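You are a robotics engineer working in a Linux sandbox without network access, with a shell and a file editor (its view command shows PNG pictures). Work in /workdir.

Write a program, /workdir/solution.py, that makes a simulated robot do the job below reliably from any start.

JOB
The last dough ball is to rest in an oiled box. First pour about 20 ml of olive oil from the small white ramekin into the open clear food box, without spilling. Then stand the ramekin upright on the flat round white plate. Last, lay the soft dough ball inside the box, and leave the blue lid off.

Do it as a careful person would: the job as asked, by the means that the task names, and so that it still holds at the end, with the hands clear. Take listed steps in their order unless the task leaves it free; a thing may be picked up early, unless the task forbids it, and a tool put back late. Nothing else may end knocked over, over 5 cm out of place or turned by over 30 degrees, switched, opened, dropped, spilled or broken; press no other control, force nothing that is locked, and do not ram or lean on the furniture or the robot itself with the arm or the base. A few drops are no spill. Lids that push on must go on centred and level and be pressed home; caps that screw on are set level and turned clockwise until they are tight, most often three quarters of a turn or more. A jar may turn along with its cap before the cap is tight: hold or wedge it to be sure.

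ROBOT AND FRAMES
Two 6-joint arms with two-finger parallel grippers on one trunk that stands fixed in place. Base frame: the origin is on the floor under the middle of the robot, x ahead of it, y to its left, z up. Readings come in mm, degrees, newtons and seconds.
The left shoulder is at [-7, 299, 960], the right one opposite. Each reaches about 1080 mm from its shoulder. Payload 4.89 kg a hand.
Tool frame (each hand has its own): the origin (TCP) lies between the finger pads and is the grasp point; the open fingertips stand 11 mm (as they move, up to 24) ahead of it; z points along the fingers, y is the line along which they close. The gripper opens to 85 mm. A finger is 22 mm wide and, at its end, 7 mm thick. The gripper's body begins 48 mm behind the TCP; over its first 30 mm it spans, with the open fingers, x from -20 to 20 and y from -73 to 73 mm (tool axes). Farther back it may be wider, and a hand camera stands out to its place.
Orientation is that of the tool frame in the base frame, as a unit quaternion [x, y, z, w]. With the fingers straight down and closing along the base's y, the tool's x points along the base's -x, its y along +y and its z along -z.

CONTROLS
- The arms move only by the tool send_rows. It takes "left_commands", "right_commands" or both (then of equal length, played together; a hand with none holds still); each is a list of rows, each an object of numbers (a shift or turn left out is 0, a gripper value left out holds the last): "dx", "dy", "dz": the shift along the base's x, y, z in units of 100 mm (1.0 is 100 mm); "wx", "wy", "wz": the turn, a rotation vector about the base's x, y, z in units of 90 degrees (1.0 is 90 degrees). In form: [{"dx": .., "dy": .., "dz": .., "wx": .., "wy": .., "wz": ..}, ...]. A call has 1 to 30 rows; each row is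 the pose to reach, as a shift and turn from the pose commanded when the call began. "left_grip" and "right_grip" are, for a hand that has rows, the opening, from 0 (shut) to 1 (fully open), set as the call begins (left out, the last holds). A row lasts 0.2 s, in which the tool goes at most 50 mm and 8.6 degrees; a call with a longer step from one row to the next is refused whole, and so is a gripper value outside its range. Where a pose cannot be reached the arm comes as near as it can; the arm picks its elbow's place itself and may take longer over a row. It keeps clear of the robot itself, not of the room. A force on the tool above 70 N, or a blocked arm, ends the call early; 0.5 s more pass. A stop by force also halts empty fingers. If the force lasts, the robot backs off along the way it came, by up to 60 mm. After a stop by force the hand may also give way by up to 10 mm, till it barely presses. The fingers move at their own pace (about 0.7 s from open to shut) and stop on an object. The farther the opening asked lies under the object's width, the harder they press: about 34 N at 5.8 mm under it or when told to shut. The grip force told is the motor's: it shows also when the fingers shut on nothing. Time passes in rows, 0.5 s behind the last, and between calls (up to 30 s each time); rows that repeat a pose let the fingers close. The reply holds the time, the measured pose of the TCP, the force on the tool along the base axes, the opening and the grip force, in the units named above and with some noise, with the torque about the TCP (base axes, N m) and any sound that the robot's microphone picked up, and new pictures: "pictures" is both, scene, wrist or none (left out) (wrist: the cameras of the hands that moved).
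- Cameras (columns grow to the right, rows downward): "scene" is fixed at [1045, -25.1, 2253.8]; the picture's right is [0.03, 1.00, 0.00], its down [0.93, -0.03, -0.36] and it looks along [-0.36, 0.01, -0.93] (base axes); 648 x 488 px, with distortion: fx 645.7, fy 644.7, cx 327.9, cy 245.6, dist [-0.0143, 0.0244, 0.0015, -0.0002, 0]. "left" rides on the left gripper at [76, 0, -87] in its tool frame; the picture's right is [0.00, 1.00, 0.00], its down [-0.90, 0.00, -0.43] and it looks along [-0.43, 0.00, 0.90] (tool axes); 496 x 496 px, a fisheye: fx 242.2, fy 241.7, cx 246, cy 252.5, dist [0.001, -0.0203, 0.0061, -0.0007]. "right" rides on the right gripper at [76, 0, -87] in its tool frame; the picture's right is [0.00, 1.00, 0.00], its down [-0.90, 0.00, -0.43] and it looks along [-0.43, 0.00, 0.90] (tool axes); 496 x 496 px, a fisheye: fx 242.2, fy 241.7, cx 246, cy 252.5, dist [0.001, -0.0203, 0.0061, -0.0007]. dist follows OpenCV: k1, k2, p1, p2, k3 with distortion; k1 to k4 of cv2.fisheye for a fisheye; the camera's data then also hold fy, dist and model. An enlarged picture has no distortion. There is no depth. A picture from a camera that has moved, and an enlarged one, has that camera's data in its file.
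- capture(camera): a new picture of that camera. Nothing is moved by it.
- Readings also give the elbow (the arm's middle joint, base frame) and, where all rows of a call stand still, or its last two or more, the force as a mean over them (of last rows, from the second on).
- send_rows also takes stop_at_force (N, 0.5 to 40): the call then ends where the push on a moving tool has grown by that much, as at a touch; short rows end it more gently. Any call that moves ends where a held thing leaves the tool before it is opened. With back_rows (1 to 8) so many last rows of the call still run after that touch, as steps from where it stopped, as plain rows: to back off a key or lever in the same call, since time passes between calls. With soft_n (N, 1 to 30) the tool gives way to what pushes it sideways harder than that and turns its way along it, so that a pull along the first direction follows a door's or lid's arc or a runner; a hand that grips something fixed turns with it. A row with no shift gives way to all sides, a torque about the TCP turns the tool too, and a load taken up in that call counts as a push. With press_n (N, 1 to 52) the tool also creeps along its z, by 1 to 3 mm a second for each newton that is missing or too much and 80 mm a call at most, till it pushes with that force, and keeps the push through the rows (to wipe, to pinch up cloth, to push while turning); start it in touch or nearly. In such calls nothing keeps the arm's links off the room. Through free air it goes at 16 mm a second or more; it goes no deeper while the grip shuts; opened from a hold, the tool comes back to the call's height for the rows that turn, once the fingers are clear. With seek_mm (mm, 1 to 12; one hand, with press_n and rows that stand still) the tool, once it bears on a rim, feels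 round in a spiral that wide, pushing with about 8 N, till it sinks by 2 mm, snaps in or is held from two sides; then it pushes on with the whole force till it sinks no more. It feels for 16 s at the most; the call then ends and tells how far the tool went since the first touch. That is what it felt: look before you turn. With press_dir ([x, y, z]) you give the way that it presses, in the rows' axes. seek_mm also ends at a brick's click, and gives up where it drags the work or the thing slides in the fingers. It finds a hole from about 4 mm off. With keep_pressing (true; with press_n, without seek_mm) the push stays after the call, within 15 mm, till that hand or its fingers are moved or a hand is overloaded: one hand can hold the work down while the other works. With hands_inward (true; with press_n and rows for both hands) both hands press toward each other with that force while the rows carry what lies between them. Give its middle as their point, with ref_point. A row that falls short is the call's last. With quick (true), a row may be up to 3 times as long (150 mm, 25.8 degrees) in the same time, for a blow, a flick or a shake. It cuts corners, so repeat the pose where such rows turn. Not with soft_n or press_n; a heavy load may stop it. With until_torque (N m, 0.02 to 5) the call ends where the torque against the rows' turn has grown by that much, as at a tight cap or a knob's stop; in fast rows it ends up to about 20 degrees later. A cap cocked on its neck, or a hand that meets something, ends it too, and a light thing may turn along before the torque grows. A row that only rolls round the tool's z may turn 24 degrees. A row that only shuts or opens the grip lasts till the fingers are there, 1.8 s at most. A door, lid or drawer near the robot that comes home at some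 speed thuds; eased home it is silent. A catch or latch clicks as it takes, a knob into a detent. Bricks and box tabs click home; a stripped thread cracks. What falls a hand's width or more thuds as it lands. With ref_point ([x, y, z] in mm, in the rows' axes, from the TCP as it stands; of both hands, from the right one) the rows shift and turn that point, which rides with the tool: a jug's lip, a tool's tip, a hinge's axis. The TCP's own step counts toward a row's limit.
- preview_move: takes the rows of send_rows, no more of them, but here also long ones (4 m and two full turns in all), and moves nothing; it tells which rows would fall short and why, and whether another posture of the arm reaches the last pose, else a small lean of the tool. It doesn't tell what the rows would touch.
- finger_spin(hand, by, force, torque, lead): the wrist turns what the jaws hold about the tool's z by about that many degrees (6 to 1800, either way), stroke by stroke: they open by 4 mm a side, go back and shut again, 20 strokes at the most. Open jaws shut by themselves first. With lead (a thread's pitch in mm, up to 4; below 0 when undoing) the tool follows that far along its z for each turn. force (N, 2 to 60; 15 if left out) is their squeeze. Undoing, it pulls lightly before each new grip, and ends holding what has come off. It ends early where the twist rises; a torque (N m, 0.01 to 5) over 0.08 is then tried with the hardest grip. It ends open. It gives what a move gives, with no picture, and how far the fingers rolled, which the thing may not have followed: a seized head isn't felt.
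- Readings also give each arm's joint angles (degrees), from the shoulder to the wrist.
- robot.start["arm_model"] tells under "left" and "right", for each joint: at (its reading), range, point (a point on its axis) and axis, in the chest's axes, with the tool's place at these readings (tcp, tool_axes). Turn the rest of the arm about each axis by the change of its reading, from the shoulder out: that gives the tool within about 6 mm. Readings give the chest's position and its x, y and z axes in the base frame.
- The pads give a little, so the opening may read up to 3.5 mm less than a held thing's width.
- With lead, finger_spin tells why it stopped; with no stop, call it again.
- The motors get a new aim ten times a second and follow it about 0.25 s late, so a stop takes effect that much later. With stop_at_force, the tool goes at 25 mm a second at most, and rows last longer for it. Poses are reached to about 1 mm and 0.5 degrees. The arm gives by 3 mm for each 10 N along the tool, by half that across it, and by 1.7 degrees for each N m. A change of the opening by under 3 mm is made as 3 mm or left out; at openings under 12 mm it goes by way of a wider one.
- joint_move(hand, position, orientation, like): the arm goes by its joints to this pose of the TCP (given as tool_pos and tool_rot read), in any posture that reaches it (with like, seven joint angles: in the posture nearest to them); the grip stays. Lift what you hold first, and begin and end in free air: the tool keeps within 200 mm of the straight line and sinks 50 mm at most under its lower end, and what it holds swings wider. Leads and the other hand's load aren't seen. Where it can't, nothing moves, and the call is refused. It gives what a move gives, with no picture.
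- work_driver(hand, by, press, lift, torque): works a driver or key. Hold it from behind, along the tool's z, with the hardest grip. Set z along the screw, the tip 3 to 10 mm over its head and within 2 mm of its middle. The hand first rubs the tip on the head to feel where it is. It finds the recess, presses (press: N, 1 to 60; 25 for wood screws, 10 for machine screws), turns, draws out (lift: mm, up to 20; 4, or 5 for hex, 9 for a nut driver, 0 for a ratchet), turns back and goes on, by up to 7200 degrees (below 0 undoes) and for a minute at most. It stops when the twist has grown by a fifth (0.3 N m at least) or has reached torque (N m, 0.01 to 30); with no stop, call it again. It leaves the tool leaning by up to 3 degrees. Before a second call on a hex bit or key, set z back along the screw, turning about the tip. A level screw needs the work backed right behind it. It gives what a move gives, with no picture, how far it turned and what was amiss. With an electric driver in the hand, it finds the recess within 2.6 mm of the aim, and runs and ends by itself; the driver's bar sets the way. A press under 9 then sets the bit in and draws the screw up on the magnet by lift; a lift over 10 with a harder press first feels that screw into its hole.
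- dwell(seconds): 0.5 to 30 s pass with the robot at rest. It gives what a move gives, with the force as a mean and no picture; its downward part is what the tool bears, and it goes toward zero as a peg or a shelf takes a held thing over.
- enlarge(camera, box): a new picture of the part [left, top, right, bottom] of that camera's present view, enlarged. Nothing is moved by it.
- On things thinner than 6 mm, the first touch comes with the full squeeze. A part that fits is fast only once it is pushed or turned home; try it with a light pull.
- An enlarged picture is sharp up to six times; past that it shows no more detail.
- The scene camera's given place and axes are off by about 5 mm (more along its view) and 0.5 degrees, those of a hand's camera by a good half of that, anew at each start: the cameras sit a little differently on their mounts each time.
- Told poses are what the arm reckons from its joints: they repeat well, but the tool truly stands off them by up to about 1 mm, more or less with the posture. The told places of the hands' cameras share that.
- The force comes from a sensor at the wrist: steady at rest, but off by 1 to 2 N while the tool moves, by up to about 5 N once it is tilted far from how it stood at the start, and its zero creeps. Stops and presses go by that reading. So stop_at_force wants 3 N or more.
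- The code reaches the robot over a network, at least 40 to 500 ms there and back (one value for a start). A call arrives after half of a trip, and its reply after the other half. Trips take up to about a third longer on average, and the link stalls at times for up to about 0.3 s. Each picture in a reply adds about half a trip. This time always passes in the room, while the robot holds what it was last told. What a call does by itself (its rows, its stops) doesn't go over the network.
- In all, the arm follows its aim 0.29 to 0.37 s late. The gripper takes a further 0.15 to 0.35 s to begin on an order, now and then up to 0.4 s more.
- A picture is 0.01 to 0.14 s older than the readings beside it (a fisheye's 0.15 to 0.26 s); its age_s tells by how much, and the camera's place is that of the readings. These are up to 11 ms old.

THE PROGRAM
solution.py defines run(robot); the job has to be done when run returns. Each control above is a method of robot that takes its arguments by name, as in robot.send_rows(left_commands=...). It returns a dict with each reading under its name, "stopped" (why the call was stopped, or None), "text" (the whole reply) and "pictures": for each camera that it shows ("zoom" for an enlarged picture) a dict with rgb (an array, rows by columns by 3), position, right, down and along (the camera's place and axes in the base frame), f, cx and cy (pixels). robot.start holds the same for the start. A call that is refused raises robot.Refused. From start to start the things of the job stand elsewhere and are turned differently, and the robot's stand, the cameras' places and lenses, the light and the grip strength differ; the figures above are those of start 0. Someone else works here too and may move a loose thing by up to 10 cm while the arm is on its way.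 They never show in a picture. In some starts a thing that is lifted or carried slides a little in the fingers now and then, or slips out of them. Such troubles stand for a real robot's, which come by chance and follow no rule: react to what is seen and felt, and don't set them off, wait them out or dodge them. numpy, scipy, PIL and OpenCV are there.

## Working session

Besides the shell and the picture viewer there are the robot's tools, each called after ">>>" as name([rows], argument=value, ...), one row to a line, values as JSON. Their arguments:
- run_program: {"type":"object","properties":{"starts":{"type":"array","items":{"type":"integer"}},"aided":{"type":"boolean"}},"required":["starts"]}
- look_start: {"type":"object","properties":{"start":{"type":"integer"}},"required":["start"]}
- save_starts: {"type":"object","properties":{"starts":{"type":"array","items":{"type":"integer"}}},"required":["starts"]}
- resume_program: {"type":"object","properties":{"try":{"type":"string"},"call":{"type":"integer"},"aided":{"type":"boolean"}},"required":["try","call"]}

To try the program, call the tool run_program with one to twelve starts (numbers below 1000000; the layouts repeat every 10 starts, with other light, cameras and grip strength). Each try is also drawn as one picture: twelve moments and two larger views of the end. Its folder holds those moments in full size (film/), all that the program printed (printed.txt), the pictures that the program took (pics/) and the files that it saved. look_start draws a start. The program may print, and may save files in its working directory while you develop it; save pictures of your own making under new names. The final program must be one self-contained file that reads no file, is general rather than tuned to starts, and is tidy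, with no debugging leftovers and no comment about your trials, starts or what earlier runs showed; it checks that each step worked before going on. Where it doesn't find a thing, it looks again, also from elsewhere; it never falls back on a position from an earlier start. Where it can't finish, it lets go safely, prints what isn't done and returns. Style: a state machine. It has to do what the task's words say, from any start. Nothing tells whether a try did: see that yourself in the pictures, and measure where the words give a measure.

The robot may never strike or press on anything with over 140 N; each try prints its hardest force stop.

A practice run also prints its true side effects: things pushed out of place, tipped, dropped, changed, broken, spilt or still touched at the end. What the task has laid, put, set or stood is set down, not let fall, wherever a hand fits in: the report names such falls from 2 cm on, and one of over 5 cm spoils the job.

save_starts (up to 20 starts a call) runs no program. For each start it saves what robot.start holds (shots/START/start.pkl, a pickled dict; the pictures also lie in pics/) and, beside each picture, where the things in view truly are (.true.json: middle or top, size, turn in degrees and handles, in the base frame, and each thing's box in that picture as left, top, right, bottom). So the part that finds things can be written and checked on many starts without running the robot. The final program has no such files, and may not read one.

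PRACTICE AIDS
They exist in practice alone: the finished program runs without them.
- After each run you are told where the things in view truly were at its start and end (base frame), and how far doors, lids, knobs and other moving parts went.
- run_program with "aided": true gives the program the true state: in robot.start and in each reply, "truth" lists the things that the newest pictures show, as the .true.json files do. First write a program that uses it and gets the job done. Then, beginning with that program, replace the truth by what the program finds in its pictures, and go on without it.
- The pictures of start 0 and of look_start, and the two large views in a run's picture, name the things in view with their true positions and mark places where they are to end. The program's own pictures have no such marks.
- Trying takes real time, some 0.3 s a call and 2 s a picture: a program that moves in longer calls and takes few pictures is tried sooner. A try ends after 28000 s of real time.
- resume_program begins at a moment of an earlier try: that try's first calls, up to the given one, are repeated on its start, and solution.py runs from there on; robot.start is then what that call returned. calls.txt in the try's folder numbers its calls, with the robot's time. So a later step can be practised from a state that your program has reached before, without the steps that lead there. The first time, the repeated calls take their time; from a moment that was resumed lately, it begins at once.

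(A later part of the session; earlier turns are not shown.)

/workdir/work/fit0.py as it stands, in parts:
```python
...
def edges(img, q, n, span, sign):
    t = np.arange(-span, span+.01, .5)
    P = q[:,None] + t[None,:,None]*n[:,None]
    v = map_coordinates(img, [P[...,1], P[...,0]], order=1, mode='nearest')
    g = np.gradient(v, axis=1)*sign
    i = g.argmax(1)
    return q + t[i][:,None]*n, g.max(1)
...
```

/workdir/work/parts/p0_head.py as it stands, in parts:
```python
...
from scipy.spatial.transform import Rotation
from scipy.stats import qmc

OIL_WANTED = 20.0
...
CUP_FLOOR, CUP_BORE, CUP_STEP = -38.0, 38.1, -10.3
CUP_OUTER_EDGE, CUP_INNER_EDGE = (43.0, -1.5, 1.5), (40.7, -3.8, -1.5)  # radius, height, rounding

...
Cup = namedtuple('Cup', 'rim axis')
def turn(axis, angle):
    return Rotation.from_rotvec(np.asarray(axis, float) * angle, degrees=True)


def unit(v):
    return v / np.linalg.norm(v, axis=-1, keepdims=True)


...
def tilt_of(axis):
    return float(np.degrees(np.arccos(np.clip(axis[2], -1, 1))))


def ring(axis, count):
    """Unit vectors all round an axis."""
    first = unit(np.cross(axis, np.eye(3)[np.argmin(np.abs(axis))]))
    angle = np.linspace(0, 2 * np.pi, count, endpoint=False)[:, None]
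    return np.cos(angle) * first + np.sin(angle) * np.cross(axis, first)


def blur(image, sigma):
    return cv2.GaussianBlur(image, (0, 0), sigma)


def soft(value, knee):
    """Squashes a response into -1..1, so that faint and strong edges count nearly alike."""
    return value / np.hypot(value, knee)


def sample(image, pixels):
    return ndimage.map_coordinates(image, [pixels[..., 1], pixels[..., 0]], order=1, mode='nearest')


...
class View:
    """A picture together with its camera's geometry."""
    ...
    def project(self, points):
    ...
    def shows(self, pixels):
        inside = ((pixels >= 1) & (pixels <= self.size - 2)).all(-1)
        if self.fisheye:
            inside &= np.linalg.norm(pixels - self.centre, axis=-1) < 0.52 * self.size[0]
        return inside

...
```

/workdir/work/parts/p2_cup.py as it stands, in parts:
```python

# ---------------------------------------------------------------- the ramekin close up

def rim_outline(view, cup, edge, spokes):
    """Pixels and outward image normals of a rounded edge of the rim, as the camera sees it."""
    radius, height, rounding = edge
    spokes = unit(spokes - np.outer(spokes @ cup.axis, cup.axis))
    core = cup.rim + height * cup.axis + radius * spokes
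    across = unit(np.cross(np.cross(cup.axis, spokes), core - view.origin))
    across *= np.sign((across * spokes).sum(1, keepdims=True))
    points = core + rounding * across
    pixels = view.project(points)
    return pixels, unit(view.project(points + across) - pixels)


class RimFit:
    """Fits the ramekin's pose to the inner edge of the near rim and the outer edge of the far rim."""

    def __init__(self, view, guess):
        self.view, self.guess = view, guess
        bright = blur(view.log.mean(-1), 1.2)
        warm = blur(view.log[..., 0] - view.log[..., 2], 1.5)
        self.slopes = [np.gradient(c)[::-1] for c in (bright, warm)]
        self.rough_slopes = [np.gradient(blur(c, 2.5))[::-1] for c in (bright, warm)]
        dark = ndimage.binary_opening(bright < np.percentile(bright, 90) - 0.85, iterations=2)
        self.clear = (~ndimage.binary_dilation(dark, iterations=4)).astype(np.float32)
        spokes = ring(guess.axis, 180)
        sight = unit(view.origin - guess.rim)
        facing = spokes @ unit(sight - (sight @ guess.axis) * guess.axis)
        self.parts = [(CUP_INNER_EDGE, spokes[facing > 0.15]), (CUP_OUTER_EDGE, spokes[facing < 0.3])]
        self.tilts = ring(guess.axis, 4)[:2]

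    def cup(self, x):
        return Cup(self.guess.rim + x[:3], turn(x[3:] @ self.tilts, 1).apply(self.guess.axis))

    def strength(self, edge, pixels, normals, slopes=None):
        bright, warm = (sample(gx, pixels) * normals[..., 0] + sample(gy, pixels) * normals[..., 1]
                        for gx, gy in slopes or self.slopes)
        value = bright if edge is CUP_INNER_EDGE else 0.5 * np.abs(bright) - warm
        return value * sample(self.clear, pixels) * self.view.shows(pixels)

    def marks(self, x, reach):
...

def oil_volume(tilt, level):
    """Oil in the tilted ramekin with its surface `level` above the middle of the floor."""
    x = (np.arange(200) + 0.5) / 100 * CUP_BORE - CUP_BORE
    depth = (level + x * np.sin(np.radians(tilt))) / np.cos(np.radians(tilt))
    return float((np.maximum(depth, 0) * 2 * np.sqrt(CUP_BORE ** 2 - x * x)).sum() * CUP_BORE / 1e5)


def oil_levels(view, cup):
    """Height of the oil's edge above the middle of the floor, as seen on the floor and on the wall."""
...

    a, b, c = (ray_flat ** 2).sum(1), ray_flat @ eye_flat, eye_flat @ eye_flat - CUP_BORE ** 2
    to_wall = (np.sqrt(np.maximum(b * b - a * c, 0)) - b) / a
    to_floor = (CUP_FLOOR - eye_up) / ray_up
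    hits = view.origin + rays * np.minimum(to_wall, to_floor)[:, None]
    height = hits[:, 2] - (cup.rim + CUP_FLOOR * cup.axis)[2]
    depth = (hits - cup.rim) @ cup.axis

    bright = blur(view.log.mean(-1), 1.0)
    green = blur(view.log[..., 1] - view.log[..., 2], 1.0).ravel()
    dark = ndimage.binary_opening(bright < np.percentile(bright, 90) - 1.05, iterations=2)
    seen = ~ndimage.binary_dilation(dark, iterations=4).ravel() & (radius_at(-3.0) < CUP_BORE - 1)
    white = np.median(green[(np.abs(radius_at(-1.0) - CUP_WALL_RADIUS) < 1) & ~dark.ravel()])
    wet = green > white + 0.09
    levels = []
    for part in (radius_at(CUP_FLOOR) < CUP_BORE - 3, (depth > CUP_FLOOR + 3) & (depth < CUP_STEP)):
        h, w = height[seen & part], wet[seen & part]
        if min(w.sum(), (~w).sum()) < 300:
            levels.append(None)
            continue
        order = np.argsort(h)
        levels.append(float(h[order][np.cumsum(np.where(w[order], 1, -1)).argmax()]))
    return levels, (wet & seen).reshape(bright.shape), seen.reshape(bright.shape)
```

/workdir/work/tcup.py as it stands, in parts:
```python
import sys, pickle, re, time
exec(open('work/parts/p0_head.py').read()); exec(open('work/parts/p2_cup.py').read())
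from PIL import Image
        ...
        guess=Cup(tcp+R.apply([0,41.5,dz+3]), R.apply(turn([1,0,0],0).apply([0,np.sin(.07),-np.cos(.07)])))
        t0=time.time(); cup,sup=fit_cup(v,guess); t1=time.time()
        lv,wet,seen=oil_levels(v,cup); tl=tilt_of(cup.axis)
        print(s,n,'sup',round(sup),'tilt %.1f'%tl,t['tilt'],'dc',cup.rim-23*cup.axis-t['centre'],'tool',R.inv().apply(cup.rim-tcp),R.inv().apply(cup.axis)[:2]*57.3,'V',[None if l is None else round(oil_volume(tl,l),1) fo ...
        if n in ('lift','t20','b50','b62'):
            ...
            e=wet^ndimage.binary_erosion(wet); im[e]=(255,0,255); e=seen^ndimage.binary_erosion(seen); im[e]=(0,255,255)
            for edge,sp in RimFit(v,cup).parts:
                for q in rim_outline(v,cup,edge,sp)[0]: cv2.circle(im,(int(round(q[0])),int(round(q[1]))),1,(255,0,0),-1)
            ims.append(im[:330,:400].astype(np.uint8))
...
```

View /workdir/work/a.png

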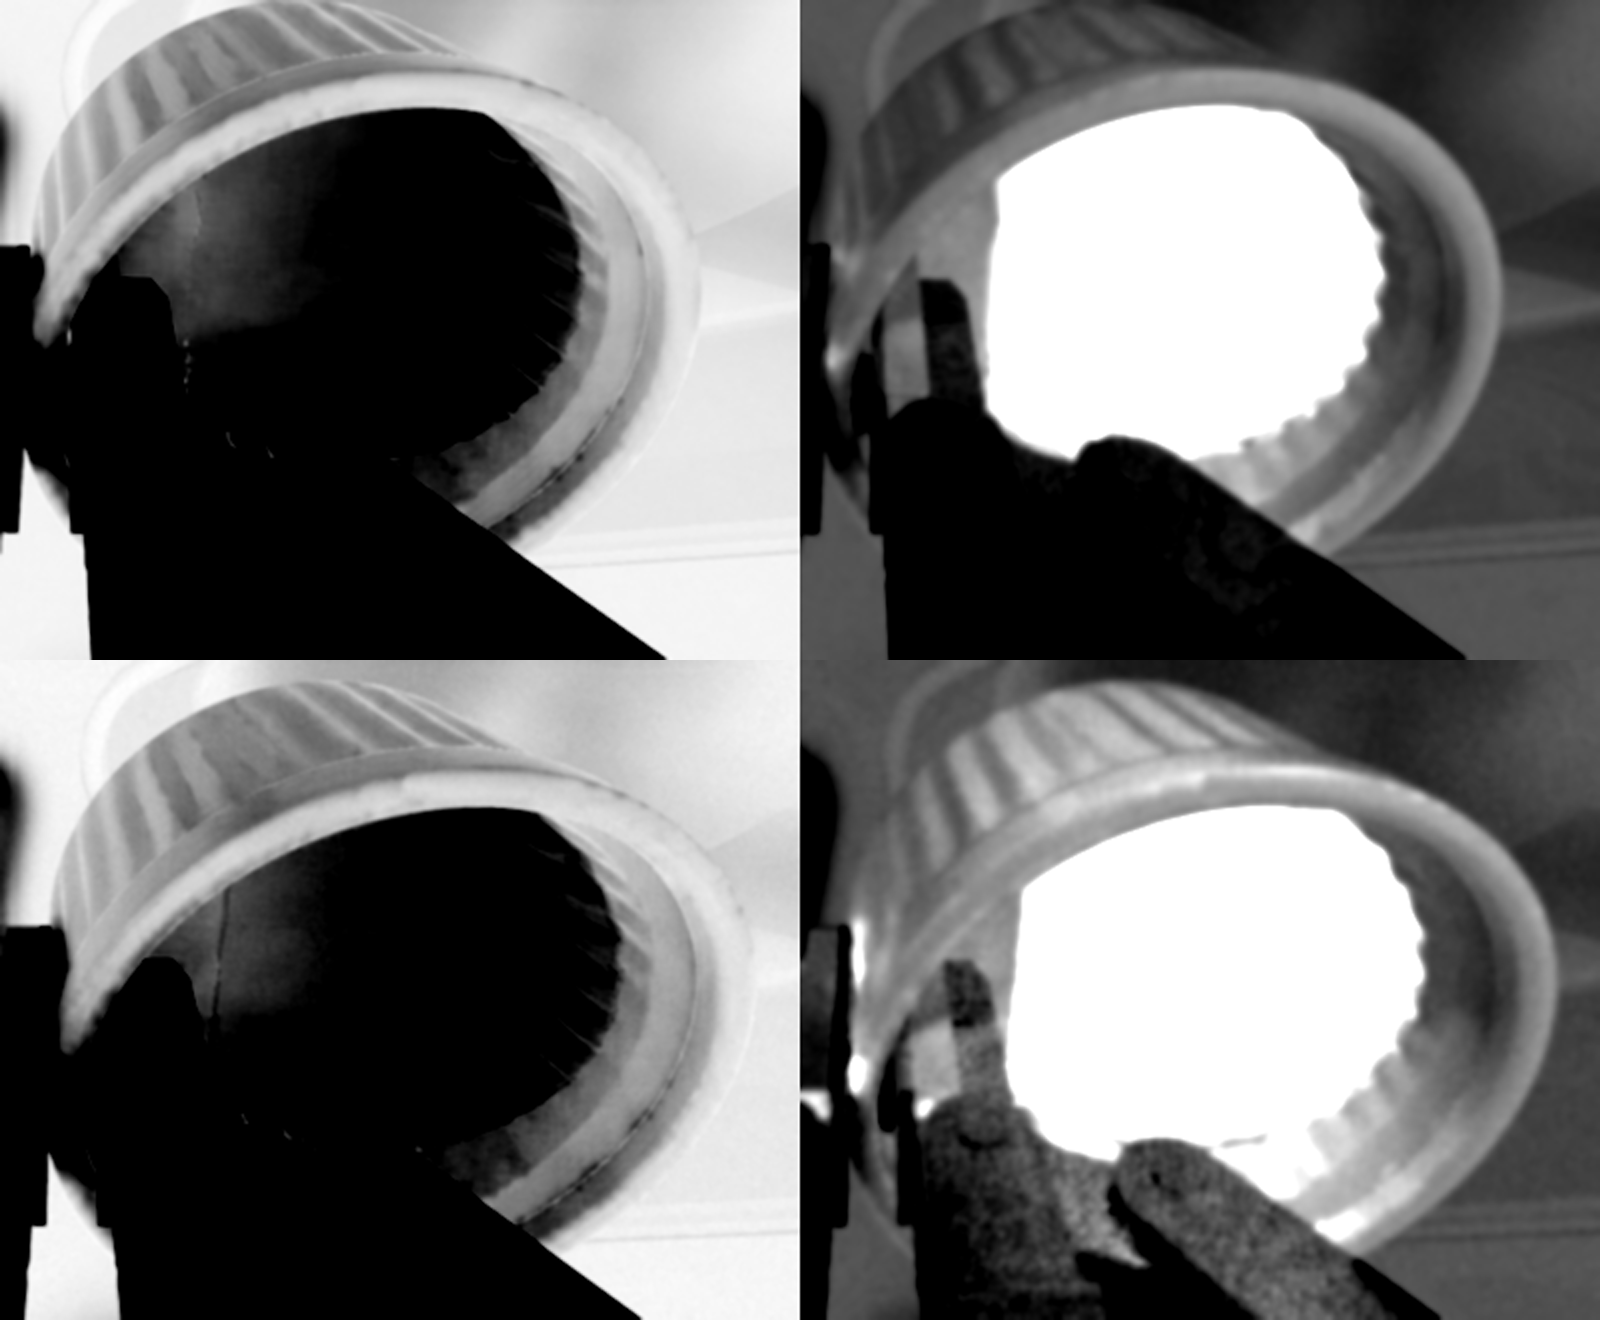

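```bash
cd /workdir; python3 - <<'EOF'
s=open('work/parts/p0_head.py').read()
a=s.index('CUP_OUTER_EDGE, CUP'); b=s.index('\nUP =')
s=s[:a]+'''
# Its visible circular edges. `side` is the span of the circle that shows (1 faces the camera, -1 is
# farthest), `bright` and `warm` tell how the picture changes across the edge, going outward.
Edge = namedtuple('Edge', 'radius height rounding side bright warm')
CUP_EDGES = (
    Edge(40.7, -3.8, -1.5, (0.25, 1.0), 1, 0),     # near rim, inside
    Edge(44.0, -1.0, 0.0, (0.6, 1.0), -1, 0),      # near rim, outside
    Edge(39.0, -43.0, 3.0, (0.82, 1.0), 1, -1),    # foot
    Edge(43.0, -1.5, 1.5, (-1.0, 0.45), 0.3, -2),  # far rim, outside
    Edge(42.3, -1.5, 0.0, (-1.0, -0.15), 1, 0),    # far rim, inside
    Edge(38.8, -10.3, 0.0, (-1.0, -0.15), 1, 0),   # step in the far wall
)
'''+s[b:]
open('work/parts/p0_head.py','w').write(s)
s=open('work/parts/p2_cup.py').read()
b=s.index('def oil_volume')
s='''

# ---------------------------------------------------------------- the ramekin close up

def edge_outline(view, cup, edge, spokes):
    """Pixels and outward image normals of one of the ramekin's edges, as the camera sees it."""
    spokes = unit(spokes - np.outer(spokes @ cup.axis, cup.axis))
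    core = cup.rim + edge.height * cup.axis + edge.radius * spokes
    across = unit(np.cross(np.cross(cup.axis, spokes), core - view.origin))
    across *= np.sign((across * spokes).sum(1, keepdims=True))
    points = core + edge.rounding * across
    pixels = view.project(points)
    return pixels, unit(view.project(points + across) - pixels)


def off_gripper(view):
    """Mask of the pixels that don't show the dark gripper."""
    bright = blur(view.rgb.max(-1), 1.0)
    dark = ndimage.binary_opening(bright < 0.36 * np.percentile(bright, 90), iterations=3)
    return ~ndimage.binary_dilation(dark, iterations=4)


class CupFit:
    """Fits the pose of the ramekin between the fingers to its edges in the hand camera's picture."""

    def __init__(self, view, guess, fingers):
        self.view, self.guess = view, guess
        self.clear = off_gripper(view).astype(np.float32)
        green = view.log[..., 1] - view.log[..., 2]
        warm = view.log[..., 0] - view.log[..., 2]
        dry = blur(cv2.dilate(green, np.ones((7, 7))), 2) < np.median(green) + 0.2
        self.slopes = {sigma: [np.gradient(blur(view.log.mean(-1), sigma))[::-1],
                               [g * dry for g in np.gradient(blur(warm, sigma + 0.5))[::-1]]]
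                       for sigma in (1.2, 3.0)}
        spokes = ring(guess.axis, 150)
        spokes = spokes[spokes @ unit(fingers - guess.rim) < 0.75]
        sight = view.origin - guess.rim
        side = spokes @ unit(sight - (sight @ guess.axis) * guess.axis)
        self.spokes = [spokes[(side >= edge.side[0]) & (side <= edge.side[1])] for edge in CUP_EDGES]
        self.tilts = ring(guess.axis, 4)[:2]

    def cup(self, x):
        return Cup(self.guess.rim + x[:3], turn(x[3:] @ self.tilts, 1).apply(self.guess.axis))

    def outlines(self, x):
        cup = self.cup(x)
        return [edge_outline(self.view, cup, *part) for part in zip(CUP_EDGES, self.spokes)]

    def strength(self, edge, pixels, normals, sigma=1.2):
        value = sum(weight * (sample(gx, pixels) * normals[..., 0] + sample(gy, pixels) * normals[..., 1])
                    for weight, (gx, gy) in zip((edge.bright, edge.warm), self.slopes[sigma]) if weight)
        return value * sample(self.clear, pixels) * self.view.shows(pixels)

    def support(self, x):
        """For each edge, how well the picture bears it out, from -1 to 1."""
        return np.array([soft(self.strength(edge, *line), 0.01).sum()
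                         / max(sample(self.clear, line[0]).sum(), 12)
                         for edge, line in zip(CUP_EDGES, self.outlines(x))])

    def rough_poses(self, count):
        """The best of many poses round the guess, judged with a linearised projection."""
        poses = (qmc.Sobol(5, seed=0).random_base2(15) * 2 - 1) * [8, 8, 8, 8, 8]
        steps = [self.outlines(step) for step in np.eye(5)]
        total = np.zeros(len(poses))
        for i, (pixels, normals) in enumerate(self.outlines(np.zeros(5))):
            rates = np.stack([step[i][0] - pixels for step in steps], -1)
            for j in np.linspace(0, len(pixels) - 1, 12).astype(int):
                places = pixels[j] + poses @ rates[j].T
                total += soft(self.strength(CUP_EDGES[i], places, normals[j], 3.0), 0.005)
        return poses[np.argsort(-total)[:count]]

    def marks(self, x, reach):
        """The strongest edge pixel within reach of each outline point, and whether it counts."""
        offsets = np.arange(-reach, reach + 0.1, 0.5)
        seen, counts = [], []
        for edge, (pixels, normals) in zip(CUP_EDGES, self.outlines(x)):
            lines = pixels[:, None] + offsets[:, None] * normals[:, None]
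            value = self.strength(edge, lines, normals[:, None]) * (1 - 0.5 * (offsets / reach) ** 2)
            seen.append(lines[np.arange(len(lines)), value.argmax(1)])
            counts.append(soft(np.maximum(value.max(1), 0), 0.012) * sample(self.clear, pixels))
        return np.concatenate(seen), np.concatenate(counts)

    def misses(self, x, seen):
        pixels, normals = map(np.concatenate, zip(*self.outlines(x)))
        return ((seen - pixels) * normals).sum(1)

    def refine(self, x):
        for reach in (9, 6, 4, 3):
            seen, counts = self.marks(x, reach)
            x = least_squares(lambda p: np.r_[self.misses(p, seen) * counts, 0.1 * (p - x)],
                              x, loss='soft_l1', f_scale=reach / 5, max_nfev=8).x
        return x


def fit_cup(view, guess, fingers):
    """The held ramekin's pose, or None where the picture doesn't bear one out."""
    fit = CupFit(view, guess, fingers)
    x = max(map(fit.refine, [np.zeros(5), *fit.rough_poses(6)]), key=lambda p: fit.support(p).sum())
    return fit.cup(x), fit.support(x)


'''+s[b:]
s=s.replace('''    bright = blur(view.log.mean(-1), 1.0)
''','').replace('''    dark = ndimage.binary_opening(bright < np.percentile(bright, 90) - 1.05, iterations=2)
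    seen = ~ndimage.binary_dilation(dark, iterations=4).ravel() &''','''    clear = off_gripper(view).ravel()
    seen = clear &''').replace('~dark.ravel()','clear').replace('bright.shape','view.rgb.shape[:2]')
open('work/parts/p2_cup.py','w').write(s)
s=open('work/tcup.py').read()
s=s.replace('fit_cup(v,guess)','fit_cup(v,guess,tcp)').replace("'sup',round(sup)","(sup*10).round().astype(int)").replace('''            for edge,sp in RimFit(v,cup).parts:
                for q in rim_outline(v,cup,edge,sp)[0]:''','''            for px,_ in CupFit(v,cup,tcp).outlines(np.zeros(5)):
                for q in px:''')
open('work/tcup.py','w').write(s)
EOF
python3 work/tcup.py
```

```text
0 grip [ 8 10  5  9  8  9] tilt 3.2 2 dc [ 1.8 -6.7  1.8] tool [ 4.7 36.4 -5. ] [-0.8  3.7] V [5.8, 14.8] 1.0s
0 lift [10  9  8  3  6  5] tilt 15.7 4 dc [  7.1 -10.3  -1.3] tool [ 3.9 34.4 -0.2] [-3.  14.7] V [20.1, 58.2] 1.0s
0 t0 [ 8 10  7  9  8  9] tilt 4.2 4 dc [ 0.5 -4.9 -1. ] tool [ 3.9 38.4 -0.2] [-0.2  3.9] V [None, 9.1] 0.9s
0 t10 [ 7 10  7  9  7  9] tilt 13.8 14 dc [ 1.3 -5.7  0.3] tool [ 4.  38.  -0.5] [-0.5  3.8] V [None, 33.9] 0.9s
0 t20 [ 7 10  8  9  7  9] tilt 23.9 24 dc [ 1.  -5.4  1.2] tool [ 4.  37.9 -0.6] [-0.5  3.9] V [34.5, 35.2] 1.0s
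0 t30 [7 9 9 9 7 9] tilt 33.3 34 dc [ 0.7 -4.8  1.1] tool [ 4.  37.7 -0.2] [-0.7  3.4] V [33.7, 35.6] 1.0s
0 t38 [7 9 5 9 5 9] tilt 41.8 42 dc [-0.3 -5.5  1.3] tool [ 3.9 38.  -0.4] [-0.6  3.9] V [34.2, 36.4] 1.0s
0 t44 [7 9 3 6 6 8] tilt 48.7 48 dc [ 0.3 -4.6  2.7] tool [ 4.  37.7 -0.8] [-0.4  4.4] V [29.9, 29.9] 1.0s
0 t50c [7 8 1 9 5 9] tilt 53.4 53 dc [-0.  -5.1  2.4] tool [ 3.8 37.9 -0.3] [-0.6  3.7] V [21.0, 20.5] 1.0s
0 b50 [7 9 8 8 8 8] tilt 40.9 39 dc [ 0.7 -5.8  3.5] tool [ 4.4 37.4 -2. ] [-0.1  5.6] V [19.8, 20.5] 1.0s
0 t56c [8 7 2 0 9 6] tilt 60.6 59 dc [ 5.7 -0.7 -2.9] tool [ 0.5 40.5  6. ] [6.6 4.7] V [14.6, 14.6] 0.9s
0 b56 [9 9 6 0 9 4] tilt 43.3 39 dc [ 8.5 -5.1 -7.7] tool [ 0.2 39.1 11. ] [-0.6  8. ] V [8.5, 30.8] 1.0s
0 t62c [7 6 3 8 2 9] tilt 64.7 65 dc [ 1.2 -4.1  0.1] tool [ 2.8 39.3  1.9] [0.5 3.1] V [10.9, 8.3] 1.0s
0 b62 [7 9 7 9 7 8] tilt 39.2 39 dc [ 0.  -4.6  1.3] tool [ 4.  37.8 -0.7] [-0.6  4. ] V [8.2, 8.3] 1.0s
0 t68c [7 7 7 9 1 9] tilt 71.1 72 dc [-1.2 -4.6  2.7] tool [ 4.2 37.3  0.6] [-1.8  2.9] V [6.2, 4.6] 1.0s
0 b68 [7 9 4 9 6 9] tilt 38.7 39 dc [ 0.1 -5.   2.1] tool [ 4.3 37.7  0.6] [-1.5  3.5] V [5.1, 5.1] 0.9s
0 e0 [ 8 10  3  8  8 10] tilt 7.7 8 dc [-0.1 -3.8 -1.7] tool [ 3.6 39.   2.7] [-0.8  2.8] V [0.3, None] 0.9s
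10 grip [ 8 10  9  9  8  8] tilt 2.8 2 dc [-1.3 -4.3  8.8] tool [  2.9  39.9 -15.2] [-1.1  3.5] V [4.3, 35.8] 0.9s
10 lift [8 9 3 6 8 9] tilt 3.9 4 dc [-3.  -0.3  5.3] tool [  1.2  43.1 -11.2] [0.4 3.2] V [None, 9.6] 1.0s
10 t0 [ 8 10 10  9  8  9] tilt 4.5 4 dc [-1.6 -2.1  7.3] tool [  2.1  41.9 -11.6] [-0.4  4.1] V [None, 21.8] 0.9s
10 t10 [ 8 10 10  9  8  9] tilt 14.2 14 dc [-3.1 -1.5  7.5] tool [  2.1  41.6 -11.9] [-0.3  4.2] V [None, 34.7] 1.0s
10 t20 [ 7  9 10  9  8  9] tilt 24.1 24 dc [-4.5 -0.8  7. ] tool [  2.2  41.5 -12. ] [-0.4  4.3] V [33.5, 36.0] 0.9s
10 t30 [ 7 10 10  9  7  8] tilt 32.7 34 dc [-4.8  0.1  5.4] tool [  2.   41.5 -10.8] [-0.9  2.8] V [33.7, 37.5] 0.9s
10 t38 [7 9 4 9 6 8] tilt 41.0 42 dc [-5.2  0.3  4.5] tool [  1.9  41.5 -11. ] [-0.7  3. ] V [34.4, 37.0] 0.9s
10 t44 [7 9 6 5 8 7] tilt 45.6 48 dc [-4.5  0.3 -1.6] tool [ 0.9 43.9 -5.1] [-2.8  1.3] V [28.9, 38.9] 0.9s
10 t50c [7 9 4 9 6 8] tilt 51.5 54 dc [-6.2  0.9  1.2] tool [ 1.7 42.4 -8.2] [-1.7  1.7] V [21.3, 21.0] 0.9s
10 b50 [ 6  9  5  9  5 10] tilt 44.6 45 dc [-5.9  1.1  4.3] tool [  2.4  41.5 -10.5] [-0.9  3.3] V [19.1, 19.7] 1.0s
10 t56c [7 8 2 9 5 9] tilt 58.2 60 dc [-6.9  1.8  1.6] tool [ 1.2 41.4 -9.6] [-0.9  1.9] V [15.1, 13.3] 0.9s
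10 b56 [6 9 6 9 6 9] tilt 43.1 44 dc [-5.8  0.3  4.6] tool [  1.7  41.  -10.8] [-0.9  2.8] V [13.3, 13.7] 1.0s
10 t62c [9 5 5 2 8 4] tilt 67.4 66 dc [-3.4  2.3  1.7] tool [-0.3 41.  -7.4] [0.3 5.3] V [5.0, 8.5] 1.0s
10 b62 [6 9 7 9 6 9] tilt 43.3 44 dc [-5.8  0.1  5.1] tool [  1.7  41.  -10.9] [-0.9  3. ] V [9.6, 8.8] 0.9s
10 t68c [8 3 6 1 9 4] tilt 75.9 72 dc [-5.2  1.7  2.4] tool [ 0.4 41.3 -9. ] [-0.2  7.7] V [2.1, 4.9] 1.0s
10 b68 [6 9 6 9 6 9] tilt 44.6 45 dc [-6.3  0.2  4.2] tool [  1.7  40.9 -10.9] [-0.7  3. ] V [6.2, 5.5] 1.0s
10 e0 [6 9 8 9 6 9] tilt 40.9 41 dc [-5.8  0.7  4.5] tool [ 1.8 41.  -4.4] [-0.3  3.1] V [0.5, 0.4] 1.0s
```

View /workdir/work/a.png

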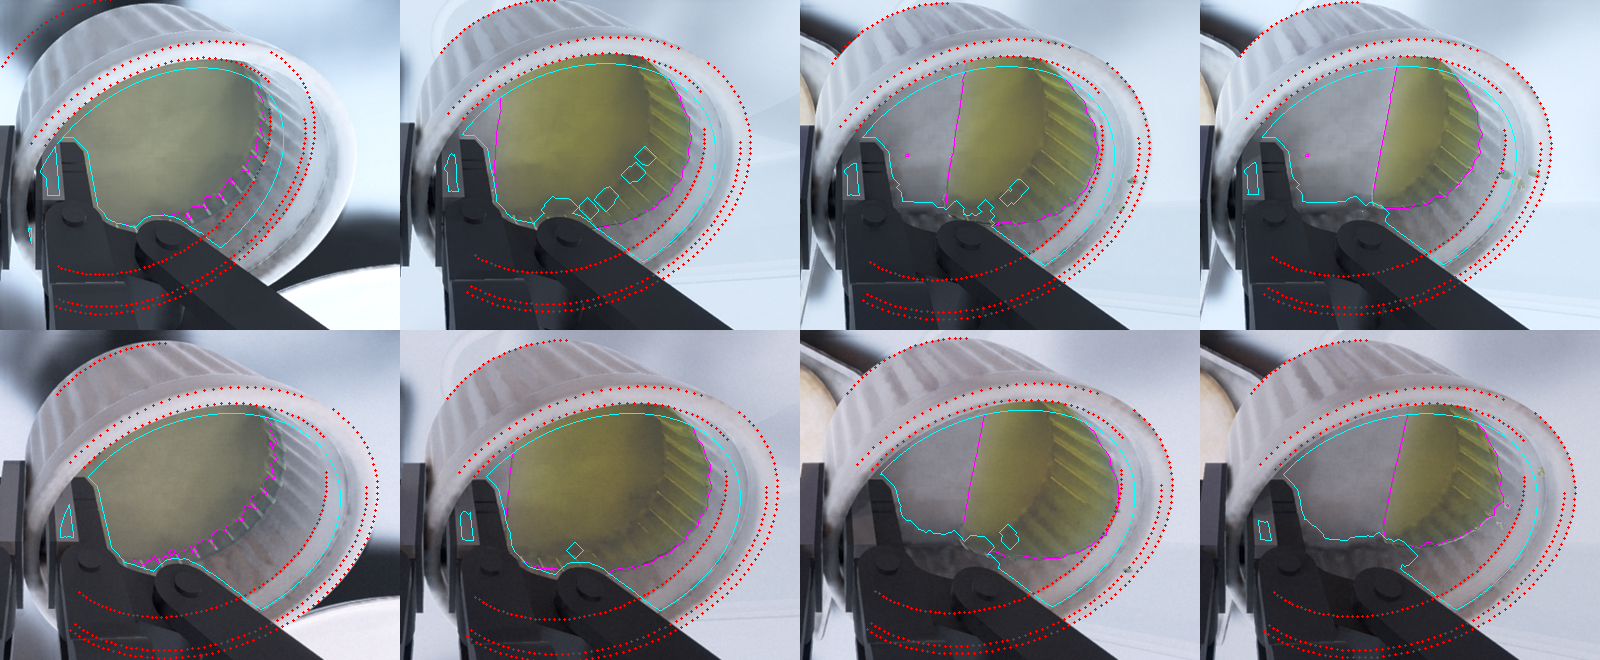

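```bash
cd /workdir; cat > work/calcup.py <<'EOF'
import sys, pickle, re, time
exec(open('work/parts/p0_head.py').read()); exec(open('work/parts/p2_cup.py').read())
np.set_printoptions(suppress=True, precision=2, linewidth=200)
D=[]
for s,dz in ((0,-4),(10,-8)):
    txt=open(f'runs/007_start{s}/printed.txt').read()
    for n in 'grip t0 t10 t20 t30 b50 b62 b68 e0'.split():
        v=View(pickle.load(open(f'runs/007_start{s}/lz{n}.pkl','rb')))
        t=eval(re.search(r'^%s (\{.*\})'%n,txt,re.M).group(1))
        Cm=np.array([[0,1,0],[-.903,0,-.43],[-.43,0,.903]])
        R=Rotation.from_matrix(v.axes.T@Cm); tcp=v.origin-R.apply([76,0,-87])
        guess=Cup(tcp+R.apply([0,41.5,dz+3]), R.apply([0,np.sin(.07),-np.cos(.07)]))
        cup,sup=fit_cup(v,guess,tcp); D.append([CupFit(v,cup,tcp),np.zeros(5),t['tilt']])
E0=CUP_EDGES
def setE(m):
    global CUP_EDGES
    CUP_EDGES=tuple(e._replace(radius=e.radius+m[2*i],height=e.height+m[2*i+1]) for i,e in enumerate(E0))
m=np.zeros(12)
for reach in (6,4,3):
    M=[f.marks(x,reach) for f,x,_ in D]
    def res(p):
        setE(p[:12]); X=p[12:].reshape(-1,5)
        r=[f.misses(x,seen)*c for (f,_,_),x,(seen,c) in zip(D,X,M)]
        r.append([(tilt_of(f.cup(x).axis)-t)*2*(t>10) for (f,_,t),x in zip(D,X)])
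        return np.concatenate(r+[p[:12]*[3,3,1,1,1,1,30,30,1,1,3,3]])
    p=least_squares(res,np.r_[m,np.concatenate([x for _,x,_ in D])],loss='soft_l1',f_scale=.7,max_nfev=6).x
    m=p[:12]; setE(m)
    for d,x in zip(D,p[12:].reshape(-1,5)): d[1]=x
    print([(round(e.radius,2),round(e.height,2)) for e in CUP_EDGES])
for f,x,t in D:
    lv,_,_=oil_levels(f.view,f.cup(x)); tl=tilt_of(f.cup(x).axis)
    print(t,round(tl,1),f.support(x),[None if l is None else round(oil_volume(tl,l),1) for l in lv])
f,x,t=D[3]; seen,c=f.marks(x,4); r=f.misses(x,seen); i=0
for sp in f.spokes: print((r[i:i+len(sp)]*(c[i:i+len(sp)]>.3))[::2].round(1)); i+=len(sp)
EOF
time python3 work/calcup.py
```

```text
[(np.float64(41.2), np.float64(-2.82)), (np.float64(44.06), np.float64(-2.23)), (np.float64(38.35), np.float64(-45.71)), (np.float64(43.09), np.float64(-1.87)), (np.float64(40.6), np.float64(-1.46)), (np.float64(37.79), np.float64(-9.33))]
[(np.float64(41.37), np.float64(-2.53)), (np.float64(44.0), np.float64(-2.57)), (np.float64(38.15), np.float64(-46.26)), (np.float64(43.07), np.float64(-1.51)), (np.float64(40.16), np.float64(-0.99)), (np.float64(37.91), np.float64(-9.08))]
[(np.float64(41.37), np.float64(-2.63)), (np.float64(43.88), np.float64(-2.92)), (np.float64(38.07), np.float64(-46.5)), (np.float64(42.98), np.float64(-1.5)), (np.float64(39.98), np.float64(-0.95)), (np.float64(37.88), np.float64(-9.1))]
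2 3.4 [0.97 0.96 0.44 0.92 0.98 0.97] [6.0, 13.8]
4 4.3 [0.95 0.97 0.71 0.92 0.98 0.97] [None, 8.8]
14 14.0 [0.94 0.97 0.84 0.92 0.97 0.97] [None, 33.3]
24 24.1 [0.94 0.96 0.82 0.93 0.97 0.96] [35.0, 34.7]
34 34.0 [0.93 0.91 0.8  0.93 0.96 0.96] [34.4, 34.1]
39 39.5 [0.91 0.87 0.72 0.92 0.82 0.95] [20.5, 20.3]
39 39.2 [0.9  0.89 0.69 0.92 0.94 0.83] [8.3, 8.1]
39 38.8 [0.87 0.9  0.4  0.88 0.95 0.94] [5.2, 4.9]
8 8.3 [ 0.94  0.97 -0.    0.82  0.98  0.97] [0.3, None]
2 3.2 [0.96 0.93 0.42 0.84 0.97 0.97] [None, 34.6]
4 4.5 [0.95 0.98 0.97 0.93 0.97 0.96] [None, 21.1]
14 14.1 [0.96 0.97 0.96 0.94 0.98 0.96] [None, 34.8]
24 24.0 [0.94 0.96 0.98 0.94 0.96 0.92] [33.7, 35.7]
34 33.8 [0.95 0.94 0.76 0.94 0.96 0.98] [35.0, 35.3]
45 45.5 [0.93 0.9  0.61 0.93 0.88 0.97] [19.5, 18.9]
44 44.0 [0.91 0.92 0.76 0.94 0.93 0.94] [9.9, 8.5]
45 45.4 [0.91 0.92 0.6  0.91 0.94 0.94] [6.3, 5.4]
41 41.5 [0.91 0.93 0.79 0.87 0.95 0.91] [0.5, 0.4]
[-0.5  0.   0.5  1.   1.  -4.  -1.5  0.5  0.   0.   0.   0.   0.   0.   0.  -0.5  0.   0.   0.   0.   0. ]
[ 0.5  0.5  0.  -0.5 -0.5 -0.5  0.   0.   0.   0.5  0.5  0.   0.   0.5 -0.5 -0.5]
[-1.5 -1.  -0.5  0.5  0.5  0.   0.   0.   0.   0.   0.5  0.5]
[ 0.   0.   0.   0.   0.5  0.   0.  -0.  -0.  -0.  -0.  -0.  -0.  -0.  -0.  -0.  -0.  -0.  -0.  -0.  -0.  -0.  -0.  -0.  -0.  -0.5 -0.5 -0.5  0.   0.   0.   0.   0.   0.   0.   0.   0.   0.   0.
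  0. ]
[-0.  -0.  -0.  -0.  -0.  -0.  -0.  -0.  -0.  -0.  -0.  -0.  -0.  -0.  -0.  -0.  -0.  -0.  -0.5 -0.5  0.  -0.5 -0.5  0.   1.  -0.5  0.   0.5  0.5  0.   0.  -0.5]
[-0.  -0.  -0.  -0.  -0.  -0.  -0.  -0.  -0.  -0.  -0.  -0.  -0.  -0.  -0.  -0.  -0.   1.   0.   0.   0.   0.5 -0.5  0.   0.   0.   0.   0.   0.5  0.5  0.   0. ]
real	0m36.087s
user	0m39.576s
sys	0m0.371s
```

```bash
cd /workdir; python3 - <<'EOF'
s=open('work/parts/p0_head.py').read()
s=s.replace("Edge(40.7, -3.8, -1.5,","Edge(41.4, -2.6, -1.5,").replace("Edge(44.0, -1.0, 0.0,","Edge(43.9, -2.9, 0.0,").replace("Edge(39.0, -43.0, 3.0,","Edge(38.1, -46.5, 3.0,").replace("Edge(42.3, -1.5, 0.0,","Edge(40.0, -1.0, 0.0,").replace("Edge(38.8, -10.3, 0.0, (-1.0, -0.15), 1, 0),   ","Edge(37.9, -9.1, 0.0, (-1.0, -0.15), 1, 0),    ")
s=s.replace("from scipy.stats import qmc\n","")
open('work/parts/p0_head.py','w').write(s)
s=open('work/parts/p2_cup.py').read()
a=s.index('    def rough_poses'); b=s.index('    def marks')
s=s[:a]+'''    def rough_poses(self, count):
        """Distinct good poses round the guess: an evolving swarm, with a linearised projection."""
        steps = [self.outlines(step) for step in np.eye(5)]
        probes = []
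        for i, (pixels, normals) in enumerate(self.outlines(np.zeros(5))):
            pick = np.linspace(0, len(pixels) - 1, 14).astype(int)
            rates = np.stack([step[i][0] - pixels for step in steps], -1)
            probes.append((CUP_EDGES[i], pixels[pick], normals[pick], rates[pick]))
        random = np.random.default_rng(0)
        poses = random.uniform(-1, 1, (24000, 5)) * [9, 9, 9, 9, 9]
        for keep, spread in ((600, 1.0), (300, 0.5), (300, 0.0)):
            total = sum(soft(self.strength(edge, pixels + np.einsum('pij,nj->npi', rates, poses),
                                           normals, 3.0), 0.005).sum(1)
                        for edge, pixels, normals, rates in probes)
            best = poses[np.argsort(-total)[:keep]]
            poses = np.concatenate([best + random.normal(0, spread, best.shape) * min(i, 1) for i in range(16)])
        chosen = []
        for pose in best:
            if all(np.linalg.norm(pose - other) > 3 for other in chosen):
                chosen.append(pose)
        return chosen[:count]

'''+s[b:]
s=s.replace("fit.rough_poses(6)","fit.rough_poses(5)").replace("bright < 0.36 *","bright < 0.33 *")
open('work/parts/p2_cup.py','w').write(s)
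EOF
python3 work/tcup.py | cut -c1-60,100-
```

```text
0 grip [10 10  5  9 10 10] tilt 3.3 2 dc [ 1.7 -6.4  1.6] to 13.8] 1.0s
0 lift [ 9  9  3  8 10 10] tilt 4.5 4 dc [ 0.  -3.8 -1.5] to8.5] 1.0s
0 t0 [ 9 10  7  9 10 10] tilt 4.2 4 dc [ 0.5 -4.9 -0.8] tool8.6] 1.0s
0 t10 [ 9 10  8  9 10 10] tilt 13.9 14 dc [ 1.2 -5.5  0.3] te, 33.3] 1.0s
0 t20 [ 9 10  8  9 10 10] tilt 24.1 24 dc [ 0.9 -5.2  1.2] t0, 34.6] 1.0s
0 t30 [ 9  9  9  9 10 10] tilt 34.1 34 dc [ 0.5 -4.5  1.5] t5, 34.0] 1.0s
0 t38 [ 9  9  5  9 10  9] tilt 42.1 42 dc [-0.3 -5.3  1.5] t7, 35.6] 1.0s
0 t44 [ 9  9  5  6 10  9] tilt 48.5 48 dc [ 0.2 -4.3  2.4] t5, 29.5] 0.9s
0 t50c [9 9 0 9 9 9] tilt 54.2 53 dc [-0.6 -5.2  3.8] tool [.4] 0.9s
0 b50 [ 9  9  7  9  8 10] tilt 39.5 39 dc [ 0.7 -5.4  1.7] t6, 20.5] 1.0s
0 t56c [9 8 5 2 4 4] tilt 71.4 59 dc [ 4.8 -7.8  8. ] tool [.6] 1.0s
0 b56 [ 9  9  7  2 10 10] tilt 39.0 39 dc [ 0.6 -4.6  1.1] t1, 14.0] 1.0s
0 t62c [ 9  8 -2  8  9  9] tilt 65.6 65 dc [-0.7 -4.6  3.1] 6, 7.9] 1.0s
0 b62 [9 9 7 9 9 8] tilt 39.3 39 dc [-0.  -4.4  1.3] tool [  1.0s
0 t68c [9 7 7 9 9 9] tilt 71.8 72 dc [-1.2 -4.3  2.6] tool [] 1.0s
0 b68 [9 9 4 9 9 9] tilt 38.8 39 dc [ 0.1 -4.8  2.1] tool [  0.9s
0 e0 [ 9 10  2  8 10 10] tilt 7.9 8 dc [-0.  -4.  -1.1] toolone] 1.0s
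10 grip [10 10  6  8 10 10] tilt 3.0 2 dc [-1.1 -3.9  9.1] t4.7, 34.7] 1.0s
10 lift [ 9 10 10  1  4  8] tilt 15.0 4 dc [ 2.7 -6.2  0.4] ne, 62.0] 1.0s
10 t0 [ 9 10 10  9 10 10] tilt 4.5 4 dc [-1.6 -1.8  7.3] toone, 21.3] 1.0s
10 t10 [ 9 10 10  9 10 10] tilt 14.1 14 dc [-3.1 -1.1  7.1] [None, 34.8] 0.9s
10 t20 [ 9 10 10  9 10  9] tilt 24.0 24 dc [-4.6 -0.5  6.6] [33.7, 35.8] 0.9s
10 t30 [ 9 10  9  9 10 10] tilt 33.8 34 dc [-4.9  0.6  6. ] [35.0, 35.2] 0.9s
10 t38 [ 9  9  4  9 10  9] tilt 42.0 42 dc [-5.3  0.6  4.8] [35.4, 36.2] 0.9s
10 t44 [ 9  9  5  4 10  9] tilt 48.3 48 dc [-6.3  0.8  4.7] [29.1, 27.9] 0.9s
10 t50c [8 9 7 8 8 7] tilt 51.1 54 dc [-5.3  1.3 -2.3] tool 4.0] 0.9s
10 b50 [ 9  9  6  9  9 10] tilt 45.4 45 dc [-6.   1.4  4.3] [19.6, 18.9] 0.8s
10 t56c [9 7 0 9 9 9] tilt 59.8 60 dc [-7.4  2.2  2.3] tool , 12.9] 1.0s
10 b56 [9 9 6 9 8 9] tilt 44.0 44 dc [-5.9  0.6  4.9] tool [ 13.3] 0.9s
10 t62c [9 5 2 9 9 9] tilt 66.4 66 dc [-9.1  1.6  5.2] tool  7.1] 1.0s
10 b62 [9 9 6 9 9 9] tilt 44.0 44 dc [-5.9  0.4  5.2] tool [8.9] 0.9s
10 t68c [9 3 9 9 9 9] tilt 72.2 72 dc [-8.1  1.8  1.8] tool  4.8] 0.9s
10 b68 [9 9 6 9 9 9] tilt 45.4 45 dc [-6.4  0.6  4.5] tool [5.4] 1.0s
10 e0 [9 9 8 9 9 9] tilt 41.5 41 dc [-5.9  1.   4.5] tool [  0.9s
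```

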